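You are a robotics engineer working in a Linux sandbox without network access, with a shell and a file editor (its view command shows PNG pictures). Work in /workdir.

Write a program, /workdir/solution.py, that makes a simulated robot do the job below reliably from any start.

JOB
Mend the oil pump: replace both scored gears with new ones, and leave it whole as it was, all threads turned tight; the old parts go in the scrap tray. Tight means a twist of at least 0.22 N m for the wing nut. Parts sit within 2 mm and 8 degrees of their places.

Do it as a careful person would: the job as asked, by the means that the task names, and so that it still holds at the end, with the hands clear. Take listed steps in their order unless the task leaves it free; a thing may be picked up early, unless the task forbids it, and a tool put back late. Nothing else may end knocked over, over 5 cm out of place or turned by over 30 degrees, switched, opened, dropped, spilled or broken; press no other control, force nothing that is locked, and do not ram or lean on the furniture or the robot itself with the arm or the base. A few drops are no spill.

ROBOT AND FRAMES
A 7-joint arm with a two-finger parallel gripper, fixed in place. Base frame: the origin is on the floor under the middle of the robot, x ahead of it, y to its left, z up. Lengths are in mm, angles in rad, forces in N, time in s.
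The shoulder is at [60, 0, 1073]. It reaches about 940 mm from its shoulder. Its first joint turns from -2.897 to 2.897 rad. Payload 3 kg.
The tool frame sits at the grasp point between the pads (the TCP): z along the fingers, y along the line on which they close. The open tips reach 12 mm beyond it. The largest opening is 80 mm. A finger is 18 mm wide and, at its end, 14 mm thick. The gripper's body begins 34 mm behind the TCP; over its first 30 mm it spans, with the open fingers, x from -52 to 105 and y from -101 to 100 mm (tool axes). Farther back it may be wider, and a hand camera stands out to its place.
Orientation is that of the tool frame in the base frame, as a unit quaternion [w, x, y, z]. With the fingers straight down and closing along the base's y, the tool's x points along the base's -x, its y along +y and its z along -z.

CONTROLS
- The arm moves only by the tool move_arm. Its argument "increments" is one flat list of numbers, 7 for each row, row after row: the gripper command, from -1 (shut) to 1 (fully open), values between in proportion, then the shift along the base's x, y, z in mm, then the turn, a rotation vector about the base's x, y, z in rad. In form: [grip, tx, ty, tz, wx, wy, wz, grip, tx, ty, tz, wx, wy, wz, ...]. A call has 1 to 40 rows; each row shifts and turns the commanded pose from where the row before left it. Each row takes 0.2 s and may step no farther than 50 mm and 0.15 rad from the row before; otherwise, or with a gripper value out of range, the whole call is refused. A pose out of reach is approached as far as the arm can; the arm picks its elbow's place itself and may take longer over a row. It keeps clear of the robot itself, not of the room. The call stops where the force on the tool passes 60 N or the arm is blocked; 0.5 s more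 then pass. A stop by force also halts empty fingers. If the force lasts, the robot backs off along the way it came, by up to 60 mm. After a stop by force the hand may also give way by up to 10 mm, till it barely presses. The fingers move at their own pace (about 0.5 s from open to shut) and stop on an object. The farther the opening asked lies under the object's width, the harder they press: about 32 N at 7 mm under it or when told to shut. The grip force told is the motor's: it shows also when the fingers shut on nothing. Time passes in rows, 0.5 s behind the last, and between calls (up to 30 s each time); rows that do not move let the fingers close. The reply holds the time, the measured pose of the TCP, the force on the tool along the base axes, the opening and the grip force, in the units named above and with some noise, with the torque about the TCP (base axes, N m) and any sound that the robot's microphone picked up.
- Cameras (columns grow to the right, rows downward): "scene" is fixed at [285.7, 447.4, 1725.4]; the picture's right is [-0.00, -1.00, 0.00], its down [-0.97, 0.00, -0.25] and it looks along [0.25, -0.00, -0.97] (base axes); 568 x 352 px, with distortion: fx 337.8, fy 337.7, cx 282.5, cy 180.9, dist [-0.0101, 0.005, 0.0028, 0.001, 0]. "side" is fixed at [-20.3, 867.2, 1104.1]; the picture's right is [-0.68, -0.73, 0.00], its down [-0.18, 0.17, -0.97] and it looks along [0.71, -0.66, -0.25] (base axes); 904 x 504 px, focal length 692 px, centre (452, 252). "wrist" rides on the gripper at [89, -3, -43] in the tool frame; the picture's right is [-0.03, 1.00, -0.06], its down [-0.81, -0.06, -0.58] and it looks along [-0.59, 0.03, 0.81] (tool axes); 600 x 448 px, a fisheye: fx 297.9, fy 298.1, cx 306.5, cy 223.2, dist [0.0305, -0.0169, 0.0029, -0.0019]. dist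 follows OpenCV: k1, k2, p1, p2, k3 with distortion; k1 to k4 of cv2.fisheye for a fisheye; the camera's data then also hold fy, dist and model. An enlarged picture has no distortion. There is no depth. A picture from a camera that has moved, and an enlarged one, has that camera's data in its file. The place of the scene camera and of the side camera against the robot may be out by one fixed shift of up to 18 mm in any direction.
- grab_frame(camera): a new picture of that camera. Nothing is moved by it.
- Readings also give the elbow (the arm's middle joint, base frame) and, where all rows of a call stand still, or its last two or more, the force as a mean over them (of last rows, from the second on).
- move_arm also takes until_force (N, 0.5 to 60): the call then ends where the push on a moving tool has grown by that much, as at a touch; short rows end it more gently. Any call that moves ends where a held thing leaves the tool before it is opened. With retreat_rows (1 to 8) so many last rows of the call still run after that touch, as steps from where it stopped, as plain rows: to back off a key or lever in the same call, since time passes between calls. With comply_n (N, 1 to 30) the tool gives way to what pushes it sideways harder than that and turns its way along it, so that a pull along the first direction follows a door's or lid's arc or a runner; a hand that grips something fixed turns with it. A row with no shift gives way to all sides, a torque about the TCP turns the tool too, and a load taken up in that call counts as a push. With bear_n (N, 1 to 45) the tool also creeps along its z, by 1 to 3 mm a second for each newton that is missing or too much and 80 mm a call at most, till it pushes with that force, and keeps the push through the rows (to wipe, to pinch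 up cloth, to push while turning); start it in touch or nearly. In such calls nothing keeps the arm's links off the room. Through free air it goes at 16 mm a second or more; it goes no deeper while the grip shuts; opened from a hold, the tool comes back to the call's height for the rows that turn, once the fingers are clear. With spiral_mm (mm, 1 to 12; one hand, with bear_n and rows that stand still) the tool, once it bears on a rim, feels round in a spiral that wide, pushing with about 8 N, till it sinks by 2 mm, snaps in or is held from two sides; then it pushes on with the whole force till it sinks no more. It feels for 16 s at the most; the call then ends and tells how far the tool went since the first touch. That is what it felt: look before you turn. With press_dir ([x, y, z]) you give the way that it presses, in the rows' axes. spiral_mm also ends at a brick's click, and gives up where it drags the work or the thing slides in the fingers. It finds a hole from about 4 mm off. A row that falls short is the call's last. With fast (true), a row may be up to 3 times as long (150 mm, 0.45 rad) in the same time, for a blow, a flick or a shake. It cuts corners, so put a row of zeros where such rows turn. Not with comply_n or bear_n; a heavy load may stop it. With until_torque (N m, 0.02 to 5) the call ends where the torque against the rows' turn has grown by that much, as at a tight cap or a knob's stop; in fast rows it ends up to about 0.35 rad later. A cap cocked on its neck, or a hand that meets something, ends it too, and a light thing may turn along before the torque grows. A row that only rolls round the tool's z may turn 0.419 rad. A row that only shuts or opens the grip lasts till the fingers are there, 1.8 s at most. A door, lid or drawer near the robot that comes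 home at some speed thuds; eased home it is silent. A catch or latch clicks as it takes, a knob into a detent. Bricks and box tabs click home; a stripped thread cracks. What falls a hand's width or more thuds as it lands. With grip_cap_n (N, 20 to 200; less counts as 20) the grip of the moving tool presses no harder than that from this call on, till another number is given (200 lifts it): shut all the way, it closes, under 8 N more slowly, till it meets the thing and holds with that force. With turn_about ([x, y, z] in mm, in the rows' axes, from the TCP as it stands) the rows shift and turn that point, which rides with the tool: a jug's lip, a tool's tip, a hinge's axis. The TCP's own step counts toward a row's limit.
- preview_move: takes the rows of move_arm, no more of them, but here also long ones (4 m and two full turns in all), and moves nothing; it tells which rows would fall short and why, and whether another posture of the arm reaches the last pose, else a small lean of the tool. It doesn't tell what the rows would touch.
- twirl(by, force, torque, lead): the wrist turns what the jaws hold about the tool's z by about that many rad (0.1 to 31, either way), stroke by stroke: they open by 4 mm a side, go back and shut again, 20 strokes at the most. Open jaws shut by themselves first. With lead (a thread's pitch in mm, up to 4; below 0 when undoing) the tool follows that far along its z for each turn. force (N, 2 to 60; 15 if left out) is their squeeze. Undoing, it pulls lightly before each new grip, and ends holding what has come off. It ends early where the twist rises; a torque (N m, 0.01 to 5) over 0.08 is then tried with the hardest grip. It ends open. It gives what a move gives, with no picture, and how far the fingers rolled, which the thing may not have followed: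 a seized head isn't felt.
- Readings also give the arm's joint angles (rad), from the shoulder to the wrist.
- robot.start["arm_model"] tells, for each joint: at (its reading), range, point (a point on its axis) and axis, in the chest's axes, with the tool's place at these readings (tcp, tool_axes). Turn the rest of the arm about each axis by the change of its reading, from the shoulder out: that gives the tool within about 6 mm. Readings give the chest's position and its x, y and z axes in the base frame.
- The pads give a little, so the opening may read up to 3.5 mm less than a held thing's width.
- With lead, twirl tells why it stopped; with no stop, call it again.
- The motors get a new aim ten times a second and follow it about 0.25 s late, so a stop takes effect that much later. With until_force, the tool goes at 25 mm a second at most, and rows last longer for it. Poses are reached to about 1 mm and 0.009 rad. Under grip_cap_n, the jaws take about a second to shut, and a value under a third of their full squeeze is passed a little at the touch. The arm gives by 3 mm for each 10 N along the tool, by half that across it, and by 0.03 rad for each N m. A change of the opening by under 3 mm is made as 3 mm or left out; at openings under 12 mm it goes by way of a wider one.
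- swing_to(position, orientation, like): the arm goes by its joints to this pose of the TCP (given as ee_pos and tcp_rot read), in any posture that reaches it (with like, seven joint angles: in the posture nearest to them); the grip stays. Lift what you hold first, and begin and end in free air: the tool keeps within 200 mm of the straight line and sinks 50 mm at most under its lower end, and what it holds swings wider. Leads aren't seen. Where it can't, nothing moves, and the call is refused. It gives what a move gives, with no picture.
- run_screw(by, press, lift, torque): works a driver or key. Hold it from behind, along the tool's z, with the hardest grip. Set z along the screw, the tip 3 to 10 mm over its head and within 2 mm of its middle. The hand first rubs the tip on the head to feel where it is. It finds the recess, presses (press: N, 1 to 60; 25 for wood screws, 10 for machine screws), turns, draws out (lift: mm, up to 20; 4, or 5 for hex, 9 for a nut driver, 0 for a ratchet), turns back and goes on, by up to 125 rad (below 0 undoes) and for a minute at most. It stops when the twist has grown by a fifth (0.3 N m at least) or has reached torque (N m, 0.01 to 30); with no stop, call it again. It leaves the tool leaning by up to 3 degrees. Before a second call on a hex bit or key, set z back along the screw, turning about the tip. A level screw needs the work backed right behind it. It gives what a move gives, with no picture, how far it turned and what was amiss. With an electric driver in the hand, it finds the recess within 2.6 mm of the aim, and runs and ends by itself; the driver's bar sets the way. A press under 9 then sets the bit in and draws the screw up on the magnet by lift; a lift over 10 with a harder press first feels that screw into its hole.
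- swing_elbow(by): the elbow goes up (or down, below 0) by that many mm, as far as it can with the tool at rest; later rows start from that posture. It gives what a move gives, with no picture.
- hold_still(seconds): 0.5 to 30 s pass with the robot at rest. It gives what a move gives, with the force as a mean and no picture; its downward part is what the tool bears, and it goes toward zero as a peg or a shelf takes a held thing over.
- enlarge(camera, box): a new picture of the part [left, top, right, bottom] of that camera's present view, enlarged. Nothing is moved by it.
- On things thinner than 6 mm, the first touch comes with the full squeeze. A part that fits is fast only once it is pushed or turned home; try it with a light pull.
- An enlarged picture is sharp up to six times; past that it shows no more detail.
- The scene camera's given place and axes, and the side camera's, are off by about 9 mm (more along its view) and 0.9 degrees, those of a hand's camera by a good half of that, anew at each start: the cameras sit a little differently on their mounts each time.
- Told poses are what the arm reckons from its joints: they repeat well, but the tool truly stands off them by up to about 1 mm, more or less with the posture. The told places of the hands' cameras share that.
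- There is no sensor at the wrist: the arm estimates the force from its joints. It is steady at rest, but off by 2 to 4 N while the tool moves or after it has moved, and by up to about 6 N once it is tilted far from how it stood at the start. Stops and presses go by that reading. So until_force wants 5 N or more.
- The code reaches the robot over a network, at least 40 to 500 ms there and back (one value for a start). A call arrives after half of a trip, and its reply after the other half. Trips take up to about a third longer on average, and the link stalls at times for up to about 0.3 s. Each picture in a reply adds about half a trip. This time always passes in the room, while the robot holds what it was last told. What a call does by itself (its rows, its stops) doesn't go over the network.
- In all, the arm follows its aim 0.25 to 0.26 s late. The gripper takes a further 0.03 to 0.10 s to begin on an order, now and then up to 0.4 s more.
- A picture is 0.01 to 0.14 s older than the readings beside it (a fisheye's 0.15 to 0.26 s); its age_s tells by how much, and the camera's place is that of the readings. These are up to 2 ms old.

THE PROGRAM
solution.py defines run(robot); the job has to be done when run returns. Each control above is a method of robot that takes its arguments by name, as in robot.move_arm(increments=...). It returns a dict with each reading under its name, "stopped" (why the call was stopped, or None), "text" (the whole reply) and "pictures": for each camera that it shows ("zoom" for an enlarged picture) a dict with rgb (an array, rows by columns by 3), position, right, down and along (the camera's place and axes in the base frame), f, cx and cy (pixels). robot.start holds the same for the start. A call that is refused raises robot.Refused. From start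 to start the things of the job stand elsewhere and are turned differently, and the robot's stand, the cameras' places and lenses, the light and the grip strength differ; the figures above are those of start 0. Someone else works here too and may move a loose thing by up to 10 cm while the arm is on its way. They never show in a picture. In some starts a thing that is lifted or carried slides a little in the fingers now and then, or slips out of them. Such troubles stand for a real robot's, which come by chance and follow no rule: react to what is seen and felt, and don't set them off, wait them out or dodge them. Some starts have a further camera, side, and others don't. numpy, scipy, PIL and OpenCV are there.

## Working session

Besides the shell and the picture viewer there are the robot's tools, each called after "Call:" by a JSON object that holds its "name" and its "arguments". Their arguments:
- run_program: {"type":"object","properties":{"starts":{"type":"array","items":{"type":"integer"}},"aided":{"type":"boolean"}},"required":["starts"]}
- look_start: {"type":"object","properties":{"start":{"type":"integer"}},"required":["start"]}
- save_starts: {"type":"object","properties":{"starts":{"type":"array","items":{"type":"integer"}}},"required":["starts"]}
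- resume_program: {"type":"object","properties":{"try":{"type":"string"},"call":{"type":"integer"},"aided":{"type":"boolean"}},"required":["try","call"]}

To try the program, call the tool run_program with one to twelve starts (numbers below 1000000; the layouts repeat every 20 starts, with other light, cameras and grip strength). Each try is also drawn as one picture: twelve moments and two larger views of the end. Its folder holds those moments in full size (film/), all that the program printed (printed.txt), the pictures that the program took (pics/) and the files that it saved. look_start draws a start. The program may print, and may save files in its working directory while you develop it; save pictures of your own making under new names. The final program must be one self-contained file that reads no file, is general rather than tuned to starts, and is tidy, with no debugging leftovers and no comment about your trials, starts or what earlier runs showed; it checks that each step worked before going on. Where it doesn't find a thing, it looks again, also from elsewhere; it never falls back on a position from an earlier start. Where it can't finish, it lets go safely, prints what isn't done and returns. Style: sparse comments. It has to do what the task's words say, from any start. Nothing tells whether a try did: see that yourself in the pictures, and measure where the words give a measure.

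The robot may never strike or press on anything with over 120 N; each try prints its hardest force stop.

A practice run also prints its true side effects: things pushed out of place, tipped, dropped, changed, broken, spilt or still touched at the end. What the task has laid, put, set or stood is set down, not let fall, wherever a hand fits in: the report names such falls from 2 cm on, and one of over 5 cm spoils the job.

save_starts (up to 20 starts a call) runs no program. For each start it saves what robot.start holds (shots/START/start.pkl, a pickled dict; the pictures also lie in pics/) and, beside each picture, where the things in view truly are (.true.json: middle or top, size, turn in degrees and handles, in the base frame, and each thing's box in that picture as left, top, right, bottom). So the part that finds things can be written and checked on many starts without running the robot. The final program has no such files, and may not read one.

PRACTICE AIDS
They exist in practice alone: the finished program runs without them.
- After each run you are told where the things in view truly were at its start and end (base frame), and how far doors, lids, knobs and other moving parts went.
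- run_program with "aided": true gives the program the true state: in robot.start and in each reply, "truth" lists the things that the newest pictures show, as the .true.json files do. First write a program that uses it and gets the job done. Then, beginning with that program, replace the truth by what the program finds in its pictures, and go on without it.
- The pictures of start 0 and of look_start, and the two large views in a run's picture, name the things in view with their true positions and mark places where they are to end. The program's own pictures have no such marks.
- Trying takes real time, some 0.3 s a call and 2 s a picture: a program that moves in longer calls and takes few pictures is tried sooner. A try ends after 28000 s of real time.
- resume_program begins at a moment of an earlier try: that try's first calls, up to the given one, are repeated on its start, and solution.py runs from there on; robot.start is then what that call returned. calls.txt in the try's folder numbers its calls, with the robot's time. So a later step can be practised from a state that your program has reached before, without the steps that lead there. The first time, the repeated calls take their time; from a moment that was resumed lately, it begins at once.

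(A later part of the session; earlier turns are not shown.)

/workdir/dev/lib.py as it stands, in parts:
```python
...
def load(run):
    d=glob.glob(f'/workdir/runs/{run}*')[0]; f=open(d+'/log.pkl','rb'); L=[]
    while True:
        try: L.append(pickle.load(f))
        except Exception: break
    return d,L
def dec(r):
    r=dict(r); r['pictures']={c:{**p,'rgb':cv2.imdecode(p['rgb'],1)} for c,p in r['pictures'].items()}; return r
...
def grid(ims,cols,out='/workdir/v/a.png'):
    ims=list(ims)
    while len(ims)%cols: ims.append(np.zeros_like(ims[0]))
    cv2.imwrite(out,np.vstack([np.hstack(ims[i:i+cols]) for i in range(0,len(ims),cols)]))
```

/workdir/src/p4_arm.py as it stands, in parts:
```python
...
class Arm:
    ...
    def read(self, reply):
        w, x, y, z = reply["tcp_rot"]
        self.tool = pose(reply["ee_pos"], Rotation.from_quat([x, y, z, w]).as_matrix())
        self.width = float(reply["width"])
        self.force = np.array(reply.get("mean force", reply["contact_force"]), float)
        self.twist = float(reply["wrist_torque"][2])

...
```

```bash
cd /workdir && cat dev/build.sh dev/rec.py dev/lib.py dev/t_survey.py && wc src/*
```

```text
#!/bin/bash
# build.sh [extra files...]  : dev build with recorder ; build.sh final : clean build
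cd /workdir
if [ "$1" = final ]; then cat src/p*.py | grep -v '^ *dbg(' > solution.py; else cat src/p*.py "$@" dev/rec.py > solution.py; fi
python3 -m py_compile solution.py


# ======== development recorder
import pickle as _pk, time as _tm, traceback as _tb
np.set_printoptions(precision=2, suppress=True, linewidth=200)
class _Rec:
    def __init__(s, robot):
        s._r = robot; s.start = robot.start; s.Refused = robot.Refused; s.n = 0; s.t = 0
        s.f = open('log.pkl', 'wb'); s.txt = open('log.txt', 'w'); s.put('start', {}, robot.start)
    def put(s, name, kw, r):
        q = {k: v for k, v in r.items() if k != 'pictures'}
        q['pictures'] = {c: {k: (cv2.imencode('.jpg', v, [1, 97, cv2.IMWRITE_JPEG_SAMPLING_FACTOR, cv2.IMWRITE_JPEG_SAMPLING_FACTOR_444])[1] if k == 'rgb' else v) for k, v in p.items()} for c, p in r.get('pictures', {}).items()}
        _pk.dump((name, kw, q), s.f); s.f.flush()
        s.t = r.get('time', s.t)
        who = '<'.join(f.name for f in _tb.extract_stack()[::-1] if f.filename == _tb.extract_stack()[-1].filename and f.name not in ('put', 'call', 'send', 'run', '_run'))
        extra = [l[:110] for l in r['text'].split('\n') if not l.startswith(('time', 'ee_pos', 'tcp', 'contact', 'mean', 'wrist', 'width', 'gripper', 'joint', 'elbow', 'chest', 'stops so', 'taken')) and 'of its own' not in l]
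        o = {k: v for k, v in kw.items() if k not in ('increments', 'box')}
        st = ' p%s F%s Tz%s w%s q7 %s' % (r['ee_pos'], r['contact_force'], r['wrist_torque'][2], r['width'], r['joint angles'][6]) if 'ee_pos' in r else ''
        print('%d t%.0f %s %s%s %s %s' % (s.n, s.t, name[:4], who[:70], st.replace(', ', ','), o or '', extra or ''), file=s.txt, flush=True)
    def __getattr__(s, name):
        def call(**kw):
            r = getattr(s._r, name)(**kw); s.n += 1; s.put(name, kw, r); return r
        return call
_run = run
def run(robot):
    global _R
    _R = _Rec(robot); t0 = _tm.time(); c0 = _tm.process_time()
    try: _run(_R)
    finally: print('wall %.0f cpu %.0f' % (_tm.time() - t0, _tm.process_time() - c0), file=_R.txt, flush=True)
def dbg(*a): print('   #', *a, file=_R.txt, flush=True)
_fit = fit
def fit(*a, **k):
    x, ag = _fit(*a, **k)
    who = '<'.join(f.name for f in _tb.extract_stack()[-2:-6:-1])
    print('   ~fit', who, len(ag), 'score %.2f' % score_of(ag), x, file=_R.txt, flush=True)
    return x, ag
import glob,pickle,sys,time
exec(''.join(open(f).read() for f in sorted(glob.glob('/workdir/src/p*.py'))))
np.set_printoptions(precision=2,suppress=True,linewidth=170)
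def dbg(*a): print('#',*a)
def load(run):
    d=glob.glob(f'/workdir/runs/{run}*')[0]; f=open(d+'/log.pkl','rb'); L=[]
    while True:
        try: L.append(pickle.load(f))
        except Exception: break
    return d,L
def dec(r):
    r=dict(r); r['pictures']={c:{**p,'rgb':cv2.imdecode(p['rgb'],1)} for c,p in r['pictures'].items()}; return r
def overlay(view,items,zoom=1,spread=0.5,screens=[]):
    im=cv2.resize(view.rgb[:,:,::-1],None,fx=zoom,fy=zoom,interpolation=cv2.INTER_AREA).copy()
    items=[(s,inv(view.frame)@f) for s,f in items]
    for i,(s,f) in enumerate(items):
        S=Sight(view,s,f,items[:i]+items[i+1:]+screens,spread)
        for p,a in zip(view.pixels(apply(f,S.points)),S.agreement(f)):
            cv2.circle(im,tuple(np.round(((p+.5)*zoom-.5)*8).astype(int).tolist()),6,(0,255,0) if a>.5 else (0,0,255),-1,cv2.LINE_AA,3)
    return im
def grid(ims,cols,out='/workdir/v/a.png'):
    ims=list(ims)
    while len(ims)%cols: ims.append(np.zeros_like(ims[0]))
    cv2.imwrite(out,np.vstack([np.hstack(ims[i:i+cols]) for i in range(0,len(ims),cols)]))
def run(robot):
    arm = Arm(robot); sv = Survey(arm)
    pump, k = sv.run()
    dbg('RESULT', pump[:3,3], np.degrees(heading(pump[:3,0])), k, (arm.mount_error@arm.mount)[:3,3], arm.mount[:3,3])
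    _pk.dump((pump,k,arm.mount_error,arm.mount),open('cal.pkl','wb'))
    yaw = heading(pump[:3,1])
    for x in (0,-250,250):
        p = apply(pump,(x,-20,0))
        arm.move(arm.viewpoint(p, 420, yaw, slant=0.4), rest=2); arm.picture('wrist')
    arm.look(apply(pump,(290,0,20)),180)
  213   952  8190 src/p1_geometry.py
   59   413  3074 src/p2_parts.py
  179  1113  8969 src/p3_vision.py
  167   807  7126 src/p4_arm.py
  181  1073  8840 src/p5_survey.py
  799  4358 36199 total
```

```bash
cd /workdir && cat src/p1_geometry.py src/p2_parts.py
```

```text
"""Mend the oil pump: swap both scored gears for the new ones and close it again."""
import copy
import itertools

import cv2
import numpy as np
from scipy.optimize import least_squares
from scipy.spatial.transform import Rotation

PI = np.pi
UP = np.array([0.0, 0.0, 1.0])
FINGERS_DOWN = np.diag([-1.0, 1.0, -1.0])


class Trouble(Exception):
    """A step that could not be done."""


# ---------------------------------------------------------------- frames

def turn(vector):
    return cv2.Rodrigues(np.array(vector, float))[0]


def rotvec(matrix):
    return Rotation.from_matrix(matrix).as_rotvec()


def pose(position=(0, 0, 0), rotation=None):
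    out = np.eye(4)
    out[:3, 3] = position
    if rotation is not None:
        out[:3, :3] = turn(rotation) if np.ndim(rotation) == 1 else rotation
    return out


def spin(angle):
    return pose(rotation=angle * UP)


def scaled(factor):
    return np.diag([factor, factor, factor, 1.0])


def raised(frame, height):
    return pose(height * UP) @ frame


def apply(frame, points):
    return np.asarray(points) @ frame[:3, :3].T + frame[:3, 3]


def unit(vectors):
    return vectors / (np.linalg.norm(vectors, axis=-1, keepdims=True) + 1e-12)


def wrap(angle, period=2 * PI):
    return (angle + period / 2) % period - period / 2


def heading(vector):
    return np.arctan2(vector[1], vector[0])


def level(angle):
    return np.array([np.cos(angle), np.sin(angle), 0.0])


def tilt_of(frame):
    return np.arccos(np.clip(frame[2, 2], -1, 1))


def swing(source, target):
    """The shortest turn from one direction to another, as a rotation vector."""
    axis = np.cross(source, target)
    return unit(axis) * np.arctan2(np.linalg.norm(axis), np.dot(source, target))


def apart(first, second):
    return np.hypot(first[0] - second[0], first[1] - second[1])


inv = np.linalg.inv


# ---------------------------------------------------------------- shapes

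class Loft:
    """An outline swept along z; levels are (z, inset) pairs. A hole is cut out of the others."""

    def __init__(self, outline, levels, frame=None, hole=False):
        self.outline = np.array(outline, float)
        self.levels = np.array(levels, float)
        self.frame = np.eye(4) if frame is None else frame
        self.hole = hole
        along = unit(np.roll(self.outline, -1, 0) - self.outline)
        out = np.c_[along[:, 1], -along[:, 0]]
        before = np.roll(out, 1, 0)
        self.bend = np.sum(out * before, 1)
        mitre = (out + before) / (1 + self.bend)[:, None]
        self.rings = [apply(self.frame, np.c_[self.outline - inset * mitre, np.full(len(out), z)])
                      for z, inset in self.levels]

    def edges(self, step):
        """Rows of point, tangent, both face normals, and whether the edge is a crease."""
        axis = np.tile(self.frame[:3, 2], (len(self.outline), 1))
        walls = [unit(np.cross(np.roll(low, -1, 0) - low, high - low)) * (-1 if self.hole else 1)
                 for low, high in zip(self.rings, self.rings[1:])]
        faces = [-axis] + walls + [axis]
        rows = []
        for ring, below, above in zip(self.rings, faces, faces[1:]):
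            side = np.roll(ring, -1, 0) - ring
            ends = np.r_[0, np.cumsum(np.linalg.norm(side, axis=1))]
            count = round(ends[-1] / step)
            at = (np.arange(count) + 0.41) * ends[-1] / count
            i = np.searchsorted(ends, at) - 1
            tangent = unit(side)[i]
            rows.append(np.c_[ring[i] + tangent * (at - ends[i])[:, None], tangent,
                              below[i], above[i], np.ones(count)])
        for low, high, wall in zip(self.rings, self.rings[1:], walls):
            count = 0 if self.hole else int(np.linalg.norm(high[0] - low[0]) / step + 0.3)
            for share in (np.arange(count) + 0.5) / max(count, 1):
                rows.append(np.c_[low + share * (high - low), unit(high - low), wall,
                                  np.roll(wall, 1, 0), self.bend < 0.77])
        return np.vstack(rows)

    def depth(self, points):
        """How far inside the loft the points lie."""
        local = apply(inv(self.frame), points)
        corner = self.outline.min(0) - 3
        size = np.ceil((self.outline.max(0) + 3 - corner) * 5).astype(int)
        mask = np.zeros(size[::-1], np.uint8)
        cv2.fillPoly(mask, [np.round((self.outline - corner) * 5).astype(np.int32)], 1)
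        field = (distance_inside(mask) - distance_inside(1 - mask) - 1) / 5
        cell = np.clip(np.round((local[:, :2] - corner) * 5).astype(int), 0, size - 1)
        z, inset = self.levels.T
        return np.minimum(field[cell[:, 1], cell[:, 0]] - np.interp(local[:, 2], z, inset),
                          np.minimum(local[:, 2] - z[0], z[-1] - local[:, 2]))


class Shape:
    """Edge samples of a part, with a voxel body that tells which of them are hidden."""

    def __init__(self, lofts, step, voxel):
        self.voxel = voxel
        self.corners = np.vstack([ring for loft in lofts if not loft.hole for ring in loft.rings])
        self.low, self.high = self.corners.min(0) - voxel, self.corners.max(0) + voxel
        self.middle = (self.low + self.high) / 2
        self.radius = np.linalg.norm(self.corners - self.middle, axis=1).max()
        self.body = np.zeros(((self.high - self.low) / voxel).astype(int) + 2, bool)
        for loft in lofts:
            span = (np.vstack(loft.rings) - self.low) / voxel
            box = tuple(slice(max(int(a) - 1, 0), min(int(b) + 2, n))
                        for a, b, n in zip(span.min(0), span.max(0), self.body.shape))
            cells = np.mgrid[box]
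            depth = loft.depth(cells.reshape(3, -1).T * voxel + self.low).reshape(cells.shape[1:])
            if loft.hole:
                self.body[box] &= depth < -0.8 * voxel
            else:
                self.body[box] |= depth > 0.7 * voxel
        rows = np.vstack([loft.edges(step) for loft in lofts])
        self.points, self.tangents, self.first, self.second = np.split(rows[:, :12], 4, axis=1)
        self.crease = rows[:, 12] > 0

    def resized(self, factor):
        other = copy.copy(self)
        for name in ("voxel", "corners", "low", "high", "middle", "radius", "points"):
            setattr(other, name, getattr(self, name) * factor)
        return other

    def hides(self, points, eye):
        ray = eye - points
        length = np.linalg.norm(ray, axis=1)
        ray = ray / length[:, None] + 1e-9
        a, b = (self.low - points) / ray, (self.high - points) / ray
        enter = np.maximum(np.minimum(a, b).max(1), 0)
        leave = np.minimum(np.maximum(a, b).min(1), length)
        hidden = leave > enter
        if hidden.any():
            enter, leave = enter[hidden], leave[hidden]
            share = np.linspace(0, 1, int((leave - enter).max() / self.voxel / 2) + 2, dtype=np.float32)
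            start = (points[hidden] + ray[hidden] * enter[:, None] - self.low) / self.voxel + 0.5
            run = ray[hidden] * (leave - enter)[:, None] / self.voxel
            cells = start.T.astype(np.float32)[..., None] + run.T.astype(np.float32)[..., None] * share
            hidden[hidden] = self.body[tuple(cells.astype(np.int32))].any(1)
        return hidden

    def visible(self, eye):
        ray = eye - self.points
        a, b = np.sum(ray * self.first, 1) > 0, np.sum(ray * self.second, 1) > 0
        index = np.flatnonzero(np.where(self.crease, a | b, a != b))
        return index[~self.hides(self.points[index], eye)]


def distance_inside(mask):
    return cv2.distanceTransform(mask.astype(np.uint8), cv2.DIST_L2, cv2.DIST_MASK_PRECISE)


def arc(radius, centre=(0, 0), start=0, end=360, count=36):
    angles = np.radians(np.linspace(start, end, count, endpoint=end - start != 360))
    return np.c_[np.cos(angles), np.sin(angles)] * radius + centre


def rounded(half_x, half_y, radius):
    signs = [(1, 1), (-1, 1), (-1, -1), (1, -1)]
    return np.vstack([arc(radius, (sx * (half_x - radius), sy * (half_y - radius)), 90 * i, 90 * i + 90, 7)
                      for i, (sx, sy) in enumerate(signs)])


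def mirrored(half):
    return np.vstack([half, np.array(half)[::-1] * (-1, 1)])


# The parts at their nominal size, in mm. The pump's frame stands on the bench under its middle.

PLATE_HALF, PLATE_TOP = (82.6, 68.0), 10.2
FACE, STUD_TOP = 62.6, 86.1
STUDS = [(-48.5, -32.0), (48.5, -32.0), (0.0, 45.55)]
BORES = [(-17.68, 0.0), (17.68, 0.0)]
GEAR_FOOT, STUB, GEAR_FACE, GEAR_LENGTH, SHAFT_RADIUS, TIP_RADIUS = 27.3, 12.3, 34.8, 60.5, 5.71, 20.5
TOOTH = PI / 5
LID, BOSS_TOP, BOSS_HALF = 7.1, 24.75, (30.05, 11.67)
HUB_RADIUS, HUB_TOP, WING_SPAN = 7.8, 9.8, 31.0
PITCH, THREAD_LENGTH = 1.25, 6.25

FLANGE = mirrored(np.vstack([
    arc(7.9, (22.6, -38.3), 90, 56.5, 3), arc(11.6, STUDS[1], -123.5, 56.5, 15),
    arc(7.9, (54.35, -12.55), 236.5, 161, 6), arc(30.4, (18.17, 0), -15, 88, 16),
    arc(7.9, (19.5, 38.3), 258, 180, 6), arc(11.6, STUDS[2], 0, 84, 8)]))


def pump_shape():
    lofts = [Loft(rounded(*PLATE_HALF, 8.3), [(0, 0), (PLATE_TOP - 0.8, 0), (PLATE_TOP, 0.8)]),
             Loft(FLANGE, [(PLATE_TOP, 0), (FACE, 0)])]
    lofts += [Loft(arc(6.56, bolt), [(PLATE_TOP, 0), (11.9, 0)])
              for bolt in itertools.product((-69.9, 69.9), (-55.3, 55.3))]
    lofts += [Loft(arc(3.76, stud, count=24), [(FACE, 0), (STUD_TOP - 2, 0), (STUD_TOP, 1.25)]) for stud in STUDS]
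    lofts.append(Loft(mirrored(arc(22.2, BORES[1], -101.25, 101.25, 10)), [(39.5, 0.6), (FACE, 0)], hole=True))
    lofts += [Loft(arc(7.1, bore), [(38.5, 1), (39.5, 0)], hole=True) for bore in BORES]
    return Shape(lofts, 2.0, 1.0)


def cover_shape():
    lofts = [Loft(FLANGE, [(0, 0), (LID - 0.35, 0), (LID, 0.35)]),
             Loft(rounded(*BOSS_HALF, 11.66), [(LID, 0), (BOSS_TOP - 1.15, 0), (BOSS_TOP, 1.15)])]
    lofts += [Loft(arc(6.29, bore), [(0, 0), (BOSS_TOP, 0)], hole=True) for bore in BORES]
    lofts += [Loft(arc(4.28, stud), [(0, 0), (LID, 0)], hole=True) for stud in STUDS]
    return Shape(lofts, 1.5, 0.7)


def gear_shape():
    flank = np.array([(12.55, 1.9), (16, 2.45), (18.5, 1.9), (TIP_RADIUS, 0.63)])
    tooth = np.vstack([flank * (1, -1), flank[::-1]])
    teeth = np.vstack([tooth @ spin(i * TOOTH)[:2, :2].T for i in range(10)])
    return Shape([Loft(teeth, [(STUB, 0), (GEAR_FACE, 0)]),
                  Loft(arc(SHAFT_RADIUS), [(0, 1.4), (1.85, 0), (STUB, 0)]),
                  Loft(arc(SHAFT_RADIUS), [(GEAR_FACE, 0), (GEAR_LENGTH - 1.85, 0), (GEAR_LENGTH, 1.4)])], 1.0, 0.5)


def nut_shape():
    wing = [(6, 2.85), (10.43, 4.2), (15.28, 12.4), (15.5, 17.4), (13.18, 19.9), (9.15, 19.35), (5.97, 10.7)]
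    lofts = [Loft(arc(HUB_RADIUS), [(0, 0.85), (0.85, 0), (HUB_TOP - 0.8, 0), (HUB_TOP, 0.8)])]
    lofts += [Loft(wing, [(-1.3, 0), (1.3, 0)], spin(side) @ pose(rotation=(PI / 2, 0, 0))) for side in (0, PI)]
    return Shape(lofts + [Loft(arc(4.5), [(0, 0), (HUB_TOP, 0)], hole=True)], 0.7, 0.4)


def finger_shape():
    """The finger on the tool's +y side, a little too large, with its pad at y = 0."""
    profile = [(-0.5, 13.5), (-0.5, -10), (7, -10), (19, -36), (40, -36), (16, -6), (16, 13.5)]
    return Shape([Loft(profile, [(-10.5, 0), (10.5, 0)], pose(rotation=np.roll(np.eye(3), 1, 0)))], 4.0, 0.7)
```

```bash
cd /workdir && cat src/p3_vision.py src/p4_arm.py src/p5_survey.py
```

```text
# ---------------------------------------------------------------- pictures

class View:
    """A pinhole picture. Its frame is the camera's told pose; tool is the pose of the hand."""

    def __init__(self, picture, tool=None, opening=None):
        self.rgb = np.ascontiguousarray(picture["rgb"], np.uint8)
        axes = np.array([picture["right"], picture["down"], picture["along"]], float).T
        self.frame = pose(picture["position"], rotvec(axes))
        self.f = float(picture["f"])
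        self.centre = np.array([picture["cx"], picture["cy"]], float) - 0.5
        self.size = np.array(self.rgb.shape[1::-1])
        self.tool, self.opening = tool, opening
        self.slopes = {}

    def pixels(self, points):
        """Pixels of points given in the camera's frame."""
        return points[..., :2] / np.maximum(points[..., 2:], 1e-3) * self.f + self.centre

    def project(self, points):
        return self.pixels(apply(inv(self.frame), points))

    def inside(self, pixels, margin=0):
        return np.all((pixels >= margin) & (pixels <= self.size - 1 - margin), axis=-1)

    def rays(self, pixels):
        flat = (np.asarray(pixels, float) - self.centre) / self.f
        return np.concatenate([flat, np.ones_like(flat[..., :1])], -1) @ self.frame[:3, :3].T

    def on_level(self, pixels, height):
        rays = self.rays(pixels)
        return self.frame[:3, 3] + rays * (height - self.frame[2, 3]) / rays[..., 2:]

    def slope(self, blur):
        if blur not in self.slopes:
            self.slopes[blur] = colour_slopes(self.rgb, blur)
        return self.slopes[blur]

    def profiles(self, pixels, normals, reach, blur):
        """Edge strength, in units of the picture's grain, along each normal."""
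        gx, gy = self.slope(blur)
        offsets = np.arange(-reach, reach + 1)
        line = pixels[:, None] + normals[:, None] * offsets[:, None]
        aside = (normals[:, ::-1] * (-1.5 * blur, 1.5 * blur))[:, None]
        maps = [(line + side * aside).astype(np.float32) for side in (-1, 0, 1)]
        sx, sy = (sum(cv2.remap(g, m, None, cv2.INTER_CUBIC) for m in maps) / 3 for g in (gx, gy))
        nx, ny = normals.T[:, :, None, None]
        across = np.linalg.norm(sx * nx + sy * ny, axis=2)
        return across, np.linalg.norm(sy * nx - sx * ny, axis=2)

    def nearest_edges(self, pixels, normals, spread):
        """Offset along each normal to the likeliest edge, and that edge's quality from 0 to 1."""
        reach = int(2 * spread.max()) + 2
        across, along = self.profiles(pixels, normals, reach, 1.1 if np.median(spread) < 5 else 2.0)
        left, mid, right = across[:, :-2], across[:, 1:-1], across[:, 2:]
        offsets = np.arange(1 - reach, reach) + (right - left) / np.maximum(2 * (2 * mid - left - right), 1e-6)
        clean = np.maximum(mid - 2 * along[:, 1:-1], 0) * ((mid > left) & (mid >= right))
        nearness = np.exp(-0.5 * np.minimum(np.abs(offsets) / spread[:, None], 6) ** 2)
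        best = np.arange(len(mid)), np.argmax(clean / (clean + 3) * nearness, axis=1)
        quality = clean[best] ** 2 / (clean[best] ** 2 + 1)
        return np.where(quality > 0, offsets[best], 0), quality


def colour_slopes(rgb, blur):
    image = cv2.GaussianBlur(np.sqrt(rgb.astype(np.float32) + 12), (0, 0), blur)
    gx, gy = cv2.Sobel(image, -1, 1, 0, scale=1 / 8), cv2.Sobel(image, -1, 0, 1, scale=1 / 8)
    grain = np.percentile(np.sqrt((gx[::3, ::3] ** 2 + gy[::3, ::3] ** 2).sum(2)), 35)
    floor = max(2.2 * grain, 0.05 / blur)
    return gx / floor, gy / floor


class Sight:
    """The visible edges of one shape in one view, each matched to an edge of the picture."""

    def __init__(self, view, shape, to_camera, screens, spread):
        index = shape.visible(inv(to_camera)[:3, 3])
        index = index[view.inside(view.pixels(apply(to_camera, shape.points[index])), 4)]
        for other, frame in screens:
            back = inv(frame)
            index = index[~other.hides(apply(back @ to_camera, shape.points[index]), back[:3, 3])]
        points = apply(to_camera, shape.points[index])
        run = view.pixels(points + shape.tangents[index] @ to_camera[:3, :3].T * 0.1) - view.pixels(points)
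        keep = np.linalg.norm(run, axis=1) > 0.03 * view.f / points[:, 2]
        self.view, self.index, points = view, index[keep], points[keep]
        self.points = shape.points[self.index]
        self.normals = unit(run[keep, ::-1] * (-1, 1))
        self.per_mm = view.f / points[:, 2]
        self.targets = view.pixels(points)
        self.quality = np.zeros(len(points))
        if len(points):
            spread = np.clip(spread * self.per_mm, 0.8, 25)
            offsets, self.quality = view.nearest_edges(self.targets, self.normals, spread)
            self.targets = self.targets + self.normals * offsets[:, None]

    def misses(self, to_camera):
        pixels = self.view.pixels(apply(to_camera, self.points))
        return np.sum((pixels - self.targets) * self.normals, axis=1) / self.per_mm

    def agreement(self, to_camera):
        slack = np.maximum(0.4, 1.2 / self.per_mm)
        return self.quality * np.exp(-0.5 * (self.misses(to_camera) / slack) ** 2)


def fit(pairs, frames_of, sigma, spreads, screens_of=lambda view: []):
    """Fits parameters so that the (view, shape) pairs lie on the pictures' edges.

    frames_of maps the parameters to each shape's pose in its camera; sigma is their prior
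    deviation from zero. Returns the parameters and, for each pair, each edge's agreement.
    """
    sigma = np.array(sigma, float)
    x = np.zeros(len(sigma))
    for spread in spreads:
        frames = frames_of(x)
        sights = []
        for i, (view, shape) in enumerate(pairs):
            others = [(s, f) for j, ((v, s), f) in enumerate(zip(pairs, frames)) if v is view and j != i]
            sights.append(Sight(view, shape, frames[i], others + screens_of(view), spread))

        def misses(at):
            return np.concatenate([s.misses(f) for s, f in zip(sights, frames_of(at))])

        quality = np.concatenate([s.quality for s in sights])
        miss = misses(x)
        jacobian = np.array([(misses(x + step * 1e-3) - miss) / 1e-3 for step in np.diag(sigma)]).T
        step = np.zeros(len(x))
        for width in (1.0, 0.7, 0.5):
            weight = quality / (1 + ((miss + jacobian @ step) / (width * spread)) ** 2) ** 2 / (2 * spread) ** 2
            weighted = jacobian.T * weight
            step = -np.linalg.solve(weighted @ jacobian + np.eye(len(x)), weighted @ miss + x / sigma)
        x = x + step * sigma
    return x, [s.agreement(f) for s, f in zip(sights, frames_of(x))]


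def score_of(agreements):
    values = np.concatenate(agreements)
    return values.sum() / (len(values) + 10)


def search(view, shape, guesses, reach, cell, screens=()):
    """Slides each guessed pose over the picture by up to reach mm, in steps of cell mm.

    Returns (match, guess, pixel of the shape's middle) for each guess, the best first.
    """
    back = inv(view.frame)
    shrink = min(1.0, apply(back @ guesses[0], shape.middle)[2] / view.f / cell)
    size = np.maximum(np.round(view.size * shrink).astype(int), 8)
    shrink = size / view.size
    gx, gy = colour_slopes(cv2.resize(view.rgb, tuple(size.tolist()), interpolation=cv2.INTER_AREA), 0.7)
    span = int(reach / cell) + 1
    maps = []
    for angle in np.arange(12) * PI / 12:
        c, s = np.float32(np.cos(angle)), np.float32(np.sin(angle))
        clean = np.linalg.norm(gx * c + gy * s, axis=2) - 1.5 * np.linalg.norm(gy * c - gx * s, axis=2)
        clean = np.maximum(clean, 0) ** 2
        response = cv2.GaussianBlur(clean / (clean + 2), (0, 0), 0.8)
        response -= 0.6 * cv2.GaussianBlur(response, (0, 0), 4)
        maps.append(np.pad(response, span))
    found = []
    for guess in guesses:
        to_camera = back @ guess
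        index = shape.visible(inv(to_camera)[:3, 3])
        index = index[::len(index) // 260 + 1]
        for other, frame in screens:
            index = index[~other.hides(apply(inv(frame) @ to_camera, shape.points[index]), inv(frame)[:3, 3])]
        points = apply(to_camera, shape.points[index])
        pixels = view.pixels(points)
        run = view.pixels(points + shape.tangents[index] @ to_camera[:3, :3].T * 0.1) - pixels
        bins = np.round(np.arctan2(run[:, 0], -run[:, 1]) * 12 / PI).astype(int) % 12
        cells = ((pixels + 0.5) * shrink).astype(int)
        total = np.zeros((2 * span + 1, 2 * span + 1), np.float32)
        keep = view.inside(pixels)
        for b, (col, row) in zip(bins[keep].tolist(), cells[keep].tolist()):
            total += maps[b][row:row + 2 * span + 1, col:col + 2 * span + 1]
        _, best, _, where = cv2.minMaxLoc(total)
        middle = view.pixels(apply(to_camera, shape.middle)) + (np.array(where) - span) / shrink
        found.append((best / (len(index) + 20), guess, middle))
    return sorted(found, key=lambda item: -item[0])


# ---------------------------------------------------------------- the arm

SHOULDER = np.array([60.0, 0.0, 1073.0])
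EASY_ROLL = 0.6
ROLL_RANGE = (-1.85, 3.4)


def hand_pose(position, yaw, lean=(0, 0, 0)):
    """The tool's pose with the fingers down, turned by yaw and then leant by a rotation vector."""
    return pose(position, turn(lean) @ turn(yaw * UP) @ FINGERS_DOWN)


def bearing(position):
    return heading(position[:2] - SHOULDER[:2])


def yaw_and_lean(tool):
    """The inverse of hand_pose, with the yaw unwrapped to the range of the last joint."""
    lean = swing(-UP, tool[:3, 2])
    yaw = heading((turn(-lean) @ tool[:3, :3] @ FINGERS_DOWN)[:, 0])
    middle = bearing(tool[:3, 3]) + np.mean(ROLL_RANGE)
    return middle + wrap(yaw - middle), lean


def roll_of(tool):
    return yaw_and_lean(tool)[0] - bearing(tool[:3, 3])


def stretch(tool):
    """The distance from the shoulder to the wrist, as a share of the most it can be."""
    arm = apply(inv(tool), SHOULDER) + (0, 0, 207)
    return np.hypot(np.hypot(arm[0], arm[1]) - 88, arm[2]) / 719


def between(start, end, pace):
    """Poses from start to end in steps that the arm accepts, never turning through the wrist's stop."""
    (yaw0, lean0), (yaw1, lean1) = yaw_and_lean(start), yaw_and_lean(end)
    shift = end[:3, 3] - start[:3, 3]
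    angle = abs(yaw1 - yaw0) + np.linalg.norm(lean1 - lean0)
    count = int(max(np.linalg.norm(shift) / pace, angle / 0.14)) + 1
    return [hand_pose(start[:3, 3] + t * shift, yaw0 + t * (yaw1 - yaw0), lean0 + t * (lean1 - lean0))
            for t in np.arange(1, count + 1) / count]


class Arm:
    def __init__(self, robot):
        self.robot = robot
        self.read(robot.start)
        self.aim = self.tool.copy()
        self.opening = self.width
        self.lens = robot.start["pictures"].get("wrist") or self.picture("wrist")
        self.mount = inv(self.tool) @ View(self.lens).frame
        self.mount_error = np.eye(4)

    def read(self, reply):
        w, x, y, z = reply["tcp_rot"]
        self.tool = pose(reply["ee_pos"], Rotation.from_quat([x, y, z, w]).as_matrix())
        self.width = float(reply["width"])
        self.force = np.array(reply.get("mean force", reply["contact_force"]), float)
        self.twist = float(reply["wrist_torque"][2])

    def row(self, shift=(0, 0, 0), rotation=(0, 0, 0)):
        return [float(v) for v in (np.clip(self.opening / 40 - 1, -1, 1), *shift, *rotation)]

    def rows_through(self, targets, pace):
        rows, last = [], self.aim
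        for target in targets:
            for step in between(last, target, pace):
                rows.append(self.row(step[:3, 3] - last[:3, 3], rotvec(step[:3, :3] @ last[:3, :3].T)))
                last = step
        return rows

    def send(self, rows, **options):
        """Runs the rows and tells whether all of them were done."""
        for first in range(0, len(rows), 40):
            batch = rows[first:first + 40]
            reply = self.robot.move_arm(increments=sum(batch, []), **options)
            self.read(reply)
            if reply["stopped"] or "out of reach" in reply["text"]:
                way = unit(np.sum(batch, 0)[1:4])
                if "on the row's line" in reply["text"]:
                    self.aim = pose(way * (way @ (self.tool - self.aim)[:3, 3])) @ self.aim
                else:
                    self.aim = self.tool.copy()
                return False
            for row in batch:
                self.aim = pose(self.aim[:3, 3] + row[1:4], turn(row[4:]) @ self.aim[:3, :3])
        return True

    def move(self, *targets, pace=35, rest=0, **options):
        return self.send(self.rows_through(targets, pace) + [self.row()] * rest, **options)

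    def shift(self, vector, **options):
        return self.move(pose(vector) @ self.aim, **options)

    def settle(self, target, within=0.3):
        """Goes to a pose in free air and takes out what the joints' friction leaves over."""
        if not self.move(target, pace=12):
            return False
        for _ in range(4):
            miss = target[:3, 3] - self.tool[:3, 3]
            skew = rotvec(target[:3, :3] @ self.tool[:3, :3].T)
            if np.linalg.norm(miss) > 10 or np.linalg.norm(skew) > 0.1:
                self.aim = self.tool.copy()
                return False
            if np.hypot(*miss[:2]) < within and abs(miss[2]) < 2 * within and np.linalg.norm(skew) < 0.025 * within:
                break
            if not self.send([self.row(0.9 * miss, 0.9 * skew)]):
                return False
            self.aim = target.copy()
        return True

    def grip(self, opening):
        self.opening = opening
        self.send([self.row()] * 2)
        return self.width

    def reaches(self, *targets):
        rows, last = [], self.aim
        for target in targets:
            steps = between(last, target, 50)
            for step in steps[:-1][5::6] + [target]:
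                rows.append(self.row(step[:3, 3] - last[:3, 3], rotvec(step[:3, :3] @ last[:3, :3].T)))
                last = step
        try:
            return "would fall short" not in self.robot.preview_move(increments=sum(rows, []))
        except self.robot.Refused:
            return False

    def picture(self, camera):
        return self.robot.grab_frame(camera=camera)["pictures"][camera]

    def camera(self, tool=None):
        return (self.tool if tool is None else tool) @ self.mount_error @ self.mount

    def fisheye(self, points):
        """Where the hand camera shows these points now."""
        seen = apply(inv(self.camera()), points)
        radius = np.hypot(seen[..., 0], seen[..., 1]) + 1e-9
        angle = np.minimum(np.arctan2(radius, seen[..., 2]), 1.4)
        bent = angle * np.polyval([*self.lens["dist"][3::-1], 1], angle ** 2)
        lens = self.lens
        return seen[..., :2] * (bent / radius)[..., None] * (lens["f"], lens["fy"]) + (lens["cx"], lens["cy"])

    def look(self, point, radius):
        """An enlarged picture of what lies within radius of the point."""
        half = self.lens["f"] * np.arctan(radius / np.linalg.norm(point - self.camera()[:3, 3]))
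        view = View(enlarged(self.robot, "wrist", self.lens, self.fisheye(point), max(half, 48)),
                    self.tool, self.width)
        view.told = view.frame
        view.frame = self.tool @ self.mount_error @ inv(self.tool) @ view.told
        return view

    def viewpoint(self, point, distance, yaw, lean=(0, 0, 0), slant=0.6):
        """The tool's pose from which the point is seen at that distance, slant rad off the fingers' way."""
        tool = hand_pose((0, 0, 0), yaw, lean)
        sight = tool[:3, :3] @ (-np.sin(slant), 0, np.cos(slant))
        return pose(point - self.camera(tool)[:3, 3] - distance * sight) @ tool


def enlarged(robot, camera, picture, pixel, half):
    size = np.array(picture["rgb"].shape[1::-1])
    half = int(min(half, size.min() / 2))
    col, row = np.clip(pixel, half, size - half).astype(int).tolist()
    return robot.enlarge(camera=camera, box=[col - half, row - half, col + half, row + half])["pictures"]["zoom"]


# ---------------------------------------------------------------- finding the pump

def hue_mask(rgb, low, high, saturation):
    hsv = cv2.cvtColor(cv2.GaussianBlur(rgb, (0, 0), 1).astype(np.float32) / 255, cv2.COLOR_RGB2HSV)
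    return ((hsv[..., 0] - low) % 360 < high - low) & (hsv[..., 1] > saturation) & (hsv[..., 2] > 0.08)


def disc(radius):
    return cv2.getStructuringElement(cv2.MORPH_ELLIPSE, (2 * int(radius) + 1,) * 2)


def hulls(mask, least_area):
    """The convex outlines of a mask's patches, the largest first."""
    mask = cv2.morphologyEx(mask.astype(np.uint8), cv2.MORPH_OPEN, disc(1))
    contours = cv2.findContours(mask, cv2.RETR_EXTERNAL, cv2.CHAIN_APPROX_SIMPLE)[0]
    found = [cv2.convexHull(c)[:, 0] for c in contours]
    return sorted((h for h in found if cv2.contourArea(h) > least_area), key=cv2.contourArea, reverse=True)


def filled(outline, shape):
    return cv2.fillConvexPoly(np.zeros(shape[:2], np.uint8), np.round(outline).astype(np.int32), 1)


def plate_guesses(view):
    """Rough poses of yellow plates in a view, first those with the most blue bench around them."""
    bench = hue_mask(view.rgb, 165, 275, 0.15)
    found = []
    for hull in hulls(hue_mask(view.rgb, 22, 70, 0.33), (40 * view.f / 1000) ** 2)[:8]:
        inner = cv2.dilate(filled(hull, view.rgb.shape), disc(2))
        rim = cv2.dilate(inner, disc(4)) > inner
        flat = view.on_level(hull, view.frame[2, 3] - 1000)
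        centre, sides, angle = cv2.minAreaRect(flat[:, :2].astype(np.float32))
        share = 2 * np.sqrt(np.prod(PLATE_HALF) / np.prod(sides))
        if 0.65 < min(sides) / max(sides) and bench[rim].mean() > 0.3 and share < 2:
            position = view.frame[:3, 3] + share * (np.r_[centre, flat[0, 2]] - view.frame[:3, 3])
            found.append((bench[rim].mean(), pose(position - PLATE_TOP * UP, np.radians(angle) * UP)))
    return [guess for _, guess in sorted(found, key=lambda item: -item[0])]


def slid(view, shape, guess, pixel, keep_height=True):
    """The guess moved so that the shape's middle shows at the pixel."""
    middle = apply(guess, shape.middle)
    eye = view.frame[:3, 3]
    if keep_height:
        return pose(view.on_level(pixel, middle[2]) - middle) @ guess
    return pose(eye + unit(view.rays(pixel)) * np.linalg.norm(middle - eye) - middle) @ guess


def nudged(frame, x, pivot):
    """The frame shifted by x[:3] and turned by x[3:] about a point given in its own axes."""
    centre = apply(frame, pivot)
    return pose(centre + x[:3], x[3:6]) @ pose(-centre) @ frame


class Survey:
    """Finds the closed pump, and from it the parts' size and the true seat of the hand camera."""

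    def __init__(self, arm):
        self.arm = arm
        self.shapes = [(pump_shape(), np.eye(4)), (cover_shape(), pose(FACE * UP))]
        self.finger = finger_shape()

    def fingers(self, view):
        if view.tool is None:
            return []
        hand = inv(view.frame) @ view.tool
        return [(self.finger, hand @ spin(side) @ pose((0, view.opening / 2, 0))) for side in (0, PI)]

    def match(self, view, guess, turns, depths):
        """The pose of a pump of nominal size that explains the view, or None."""
        body, eye = self.shapes[0][0], view.frame[:3, 3]
        guesses = [pose((depth - 1) * (guess[:3, 3] - eye)) @ guess @ spin(angle)
                   for depth in depths for angle in turns]
        best = (0.45, None)
        for _, start, pixel in search(view, body, guesses, 50, 1.5)[:4]:
            start = slid(view, body, start, pixel, keep_height=False)
            x, agreement = fit([(view, shape) for shape, _ in self.shapes],
                               lambda x: [inv(view.frame) @ nudged(start, x, body.middle) @ seat
                                          for _, seat in self.shapes],
                               [30, 30, 30, 0.02, 0.02, 0.1], [3, 3, 2, 2, 1.3, 0.9, 0.6], self.fingers)
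            if score_of(agreement) > best[0]:
                best = (score_of(agreement), nudged(start, x, body.middle))
            if best[0] > 0.58:
                break
        return best[1]

    def from_scene(self):
        picture = self.arm.picture("scene")
        wide = View(picture)
        for guess in plate_guesses(wide)[:3]:
            middle = guess[:3, 3] + 40 * UP
            half = 125 * wide.f / np.linalg.norm(middle - wide.frame[:3, 3])
            view = View(enlarged(self.arm.robot, "scene", picture, wide.project(middle), half))
            turns = np.add.outer(np.arange(4) * PI / 2, [-0.05, 0, 0.05]).ravel()
            found = self.match(view, guess, turns, [1, 0.96, 1.04, 1.08])
            if found is not None:
                return found
        return None

    def from_hand(self):
        view = self.arm.look(apply(self.arm.camera(), (0, -40, 400)), 360)
        for guess in plate_guesses(view)[:3]:
            turns = np.add.outer(np.arange(4) * PI / 2, np.linspace(-0.18, 0.18, 7)).ravel()
            close = self.arm.look(guess[:3, 3] + 40 * UP, 130)
            found = self.match(close, guess, turns, np.linspace(0.85, 1.15, 7))
            if found is not None:
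                return found
        return None

    def rough(self):
        """The pump's pose to a few centimetres; the arm steps aside if it is in the way."""
        arm = self.arm
        first = bearing(arm.tool[:3, 3])
        for side in (None, -0.7, 0.7, 0, -1.3, 1.3):
            if side is not None:
                angle = np.clip(first + side, -1.2, 1.6)
                arm.move(hand_pose(SHOULDER + 400 * level(angle) + 40 * UP, angle), rest=2)
            for attempt in (self.from_scene, self.from_hand):
                found = attempt()
                if found is not None:
                    return found
        raise Trouble("the pump was not found")

    def gather(self):
        """Views of the pump from all round, each with the pose that the pump has in it."""
        arm, guess = self.arm, self.rough()
        ahead = bearing(guess[:3, 3])
        out, across = level(ahead), level(ahead + PI / 2)
        stations = [(370, 0, 0 * out), (215, 0, -0.45 * across), (205, -1.4, 0 * out), (205, 0, 0.35 * out),
                    (205, 0.5, -0.35 * out), (205, 1.5, 0 * out), (205, 2.7, -0.1 * across)]
        sightings = []
        arm.opening = 80
        for distance, roll, lean in stations:
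            middle = guess[:3, 3] + 50 * UP
            arm.move(arm.viewpoint(middle, distance, ahead + roll, lean), rest=2)
            view = arm.look(middle, 100 if sightings else 140)
            depths = [1, 0.96, 1.04] if sightings else np.linspace(0.82, 1.18, 13)
            found = self.match(view, guess, [0, -0.04, 0.04], depths)
            if found is not None:
                sightings.append((view, found))
                guess = pose(np.mean([f[:3, 3] for _, f in sightings], 0), heading(found[:3, 0]) * UP)
            elif not sightings:
                raise Trouble("the hand camera does not see the pump")
        if len(sightings) < 5:
            raise Trouble("too few clear views of the pump")
        return guess, sightings

    def run(self):
        """Calibrates the hand camera; returns the pump's pose and the parts' size."""
        guess, sightings = self.gather()
        mount = self.arm.mount

        def unpack(x):
            error = pose(mount[:3, 3] + x[:3], x[3:6]) @ pose(-mount[:3, 3])
            return error, pose(x[6:9]) @ guess @ spin(x[9]), 1 + x[10]

        def in_camera(view, x):
            error, pump, size = unpack(x)
            return inv(view.tool @ error @ inv(view.tool) @ view.told) @ pump @ scaled(size)

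        def mismatch(x):
            marks = np.array([(*stud, FACE) for stud in STUDS] + [(0, 0, 0)])
            gaps = [(apply(in_camera(v, x), marks) / (1 + x[10]) - apply(inv(v.frame) @ f, marks)) * (1, 1, 0.4)
                    for v, f in sightings]
            return np.r_[np.ravel(gaps), 0.3 * x / sigma]

        sigma = np.array([6, 6, 6, 0.01, 0.01, 0.01, 50, 50, 50, 0.1, 0.05])
        start = least_squares(mismatch, np.zeros(11), x_scale=sigma, loss="soft_l1", f_scale=0.5).x
        x, agreement = fit([(view, shape) for view, _ in sightings for shape, _ in self.shapes],
                           lambda x: [in_camera(view, start + x) @ seat
                                      for view, _ in sightings for _, seat in self.shapes],
                           sigma, [1.2, 0.8, 0.6, 0.45, 0.35], self.fingers)
        if score_of(agreement) < 0.42:
            raise Trouble("the views of the pump do not agree")
        self.arm.mount_error, pump, size = unpack(start + x)
        self.views = [view for view, _ in sightings]
        for view in self.views:
            view.frame = view.tool @ self.arm.mount_error @ inv(view.tool) @ view.told
        return pump, size
```

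```bash
cd /workdir && cat dev/m.py dev/tr.py && cat > /tmp/a.py <<'E'
exec(open('/workdir/dev/lib.py').read())
ims=[]
for s in (0,13):
    d,L=load(f'012_start{s}')
    print(d,len(L))
    for n,kw,r in L:
        if n=='grab_frame' and kw['camera']=='wrist': ims.append(dec(r)['pictures']['wrist']['rgb'][:,:,::-1])
grid(ims,3)
E
python3 /tmp/a.py; ls runs
```

```text
import sys,cv2,numpy as np
# montage: m.py out cols size files...
out,cols,size=sys.argv[1],int(sys.argv[2]),int(sys.argv[3])
ims=[]
for f in sys.argv[4:]:
    im=cv2.imread(f); k=size/max(im.shape[:2]); im=cv2.resize(im,None,fx=k,fy=k,interpolation=cv2.INTER_AREA if k<1 else cv2.INTER_CUBIC)
    cv2.putText(im,f.split('/')[-1][:-4],(3,14),0,0.45,(0,255,255),1); ims.append(im)
H=max(i.shape[0] for i in ims); W=max(i.shape[1] for i in ims)
ims=[cv2.copyMakeBorder(i,0,H-i.shape[0],0,W-i.shape[1],0) for i in ims]
while len(ims)%cols: ims.append(np.zeros_like(ims[0]))
cv2.imwrite(out,np.vstack([np.hstack(ims[i:i+cols]) for i in range(0,len(ims),cols)]))
import json,glob,os,numpy as np
def things(s):
    seen=[]
    for f in sorted(glob.glob(f'/workdir/shots/{s}/pics/000_*.true.json')):
        for t in json.load(open(f))['things']:
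            t.pop('box',None)
            if t not in seen: seen.append(t)
    return seen
/workdir/runs/012_start0 25
/workdir/runs/012_start13 24
002_start1
003_start0
005_start0
006_start0
007_start0
008_start0
009_start0
010_start0
011_start0
012_start0
012_start1
012_start13
012_start8
```

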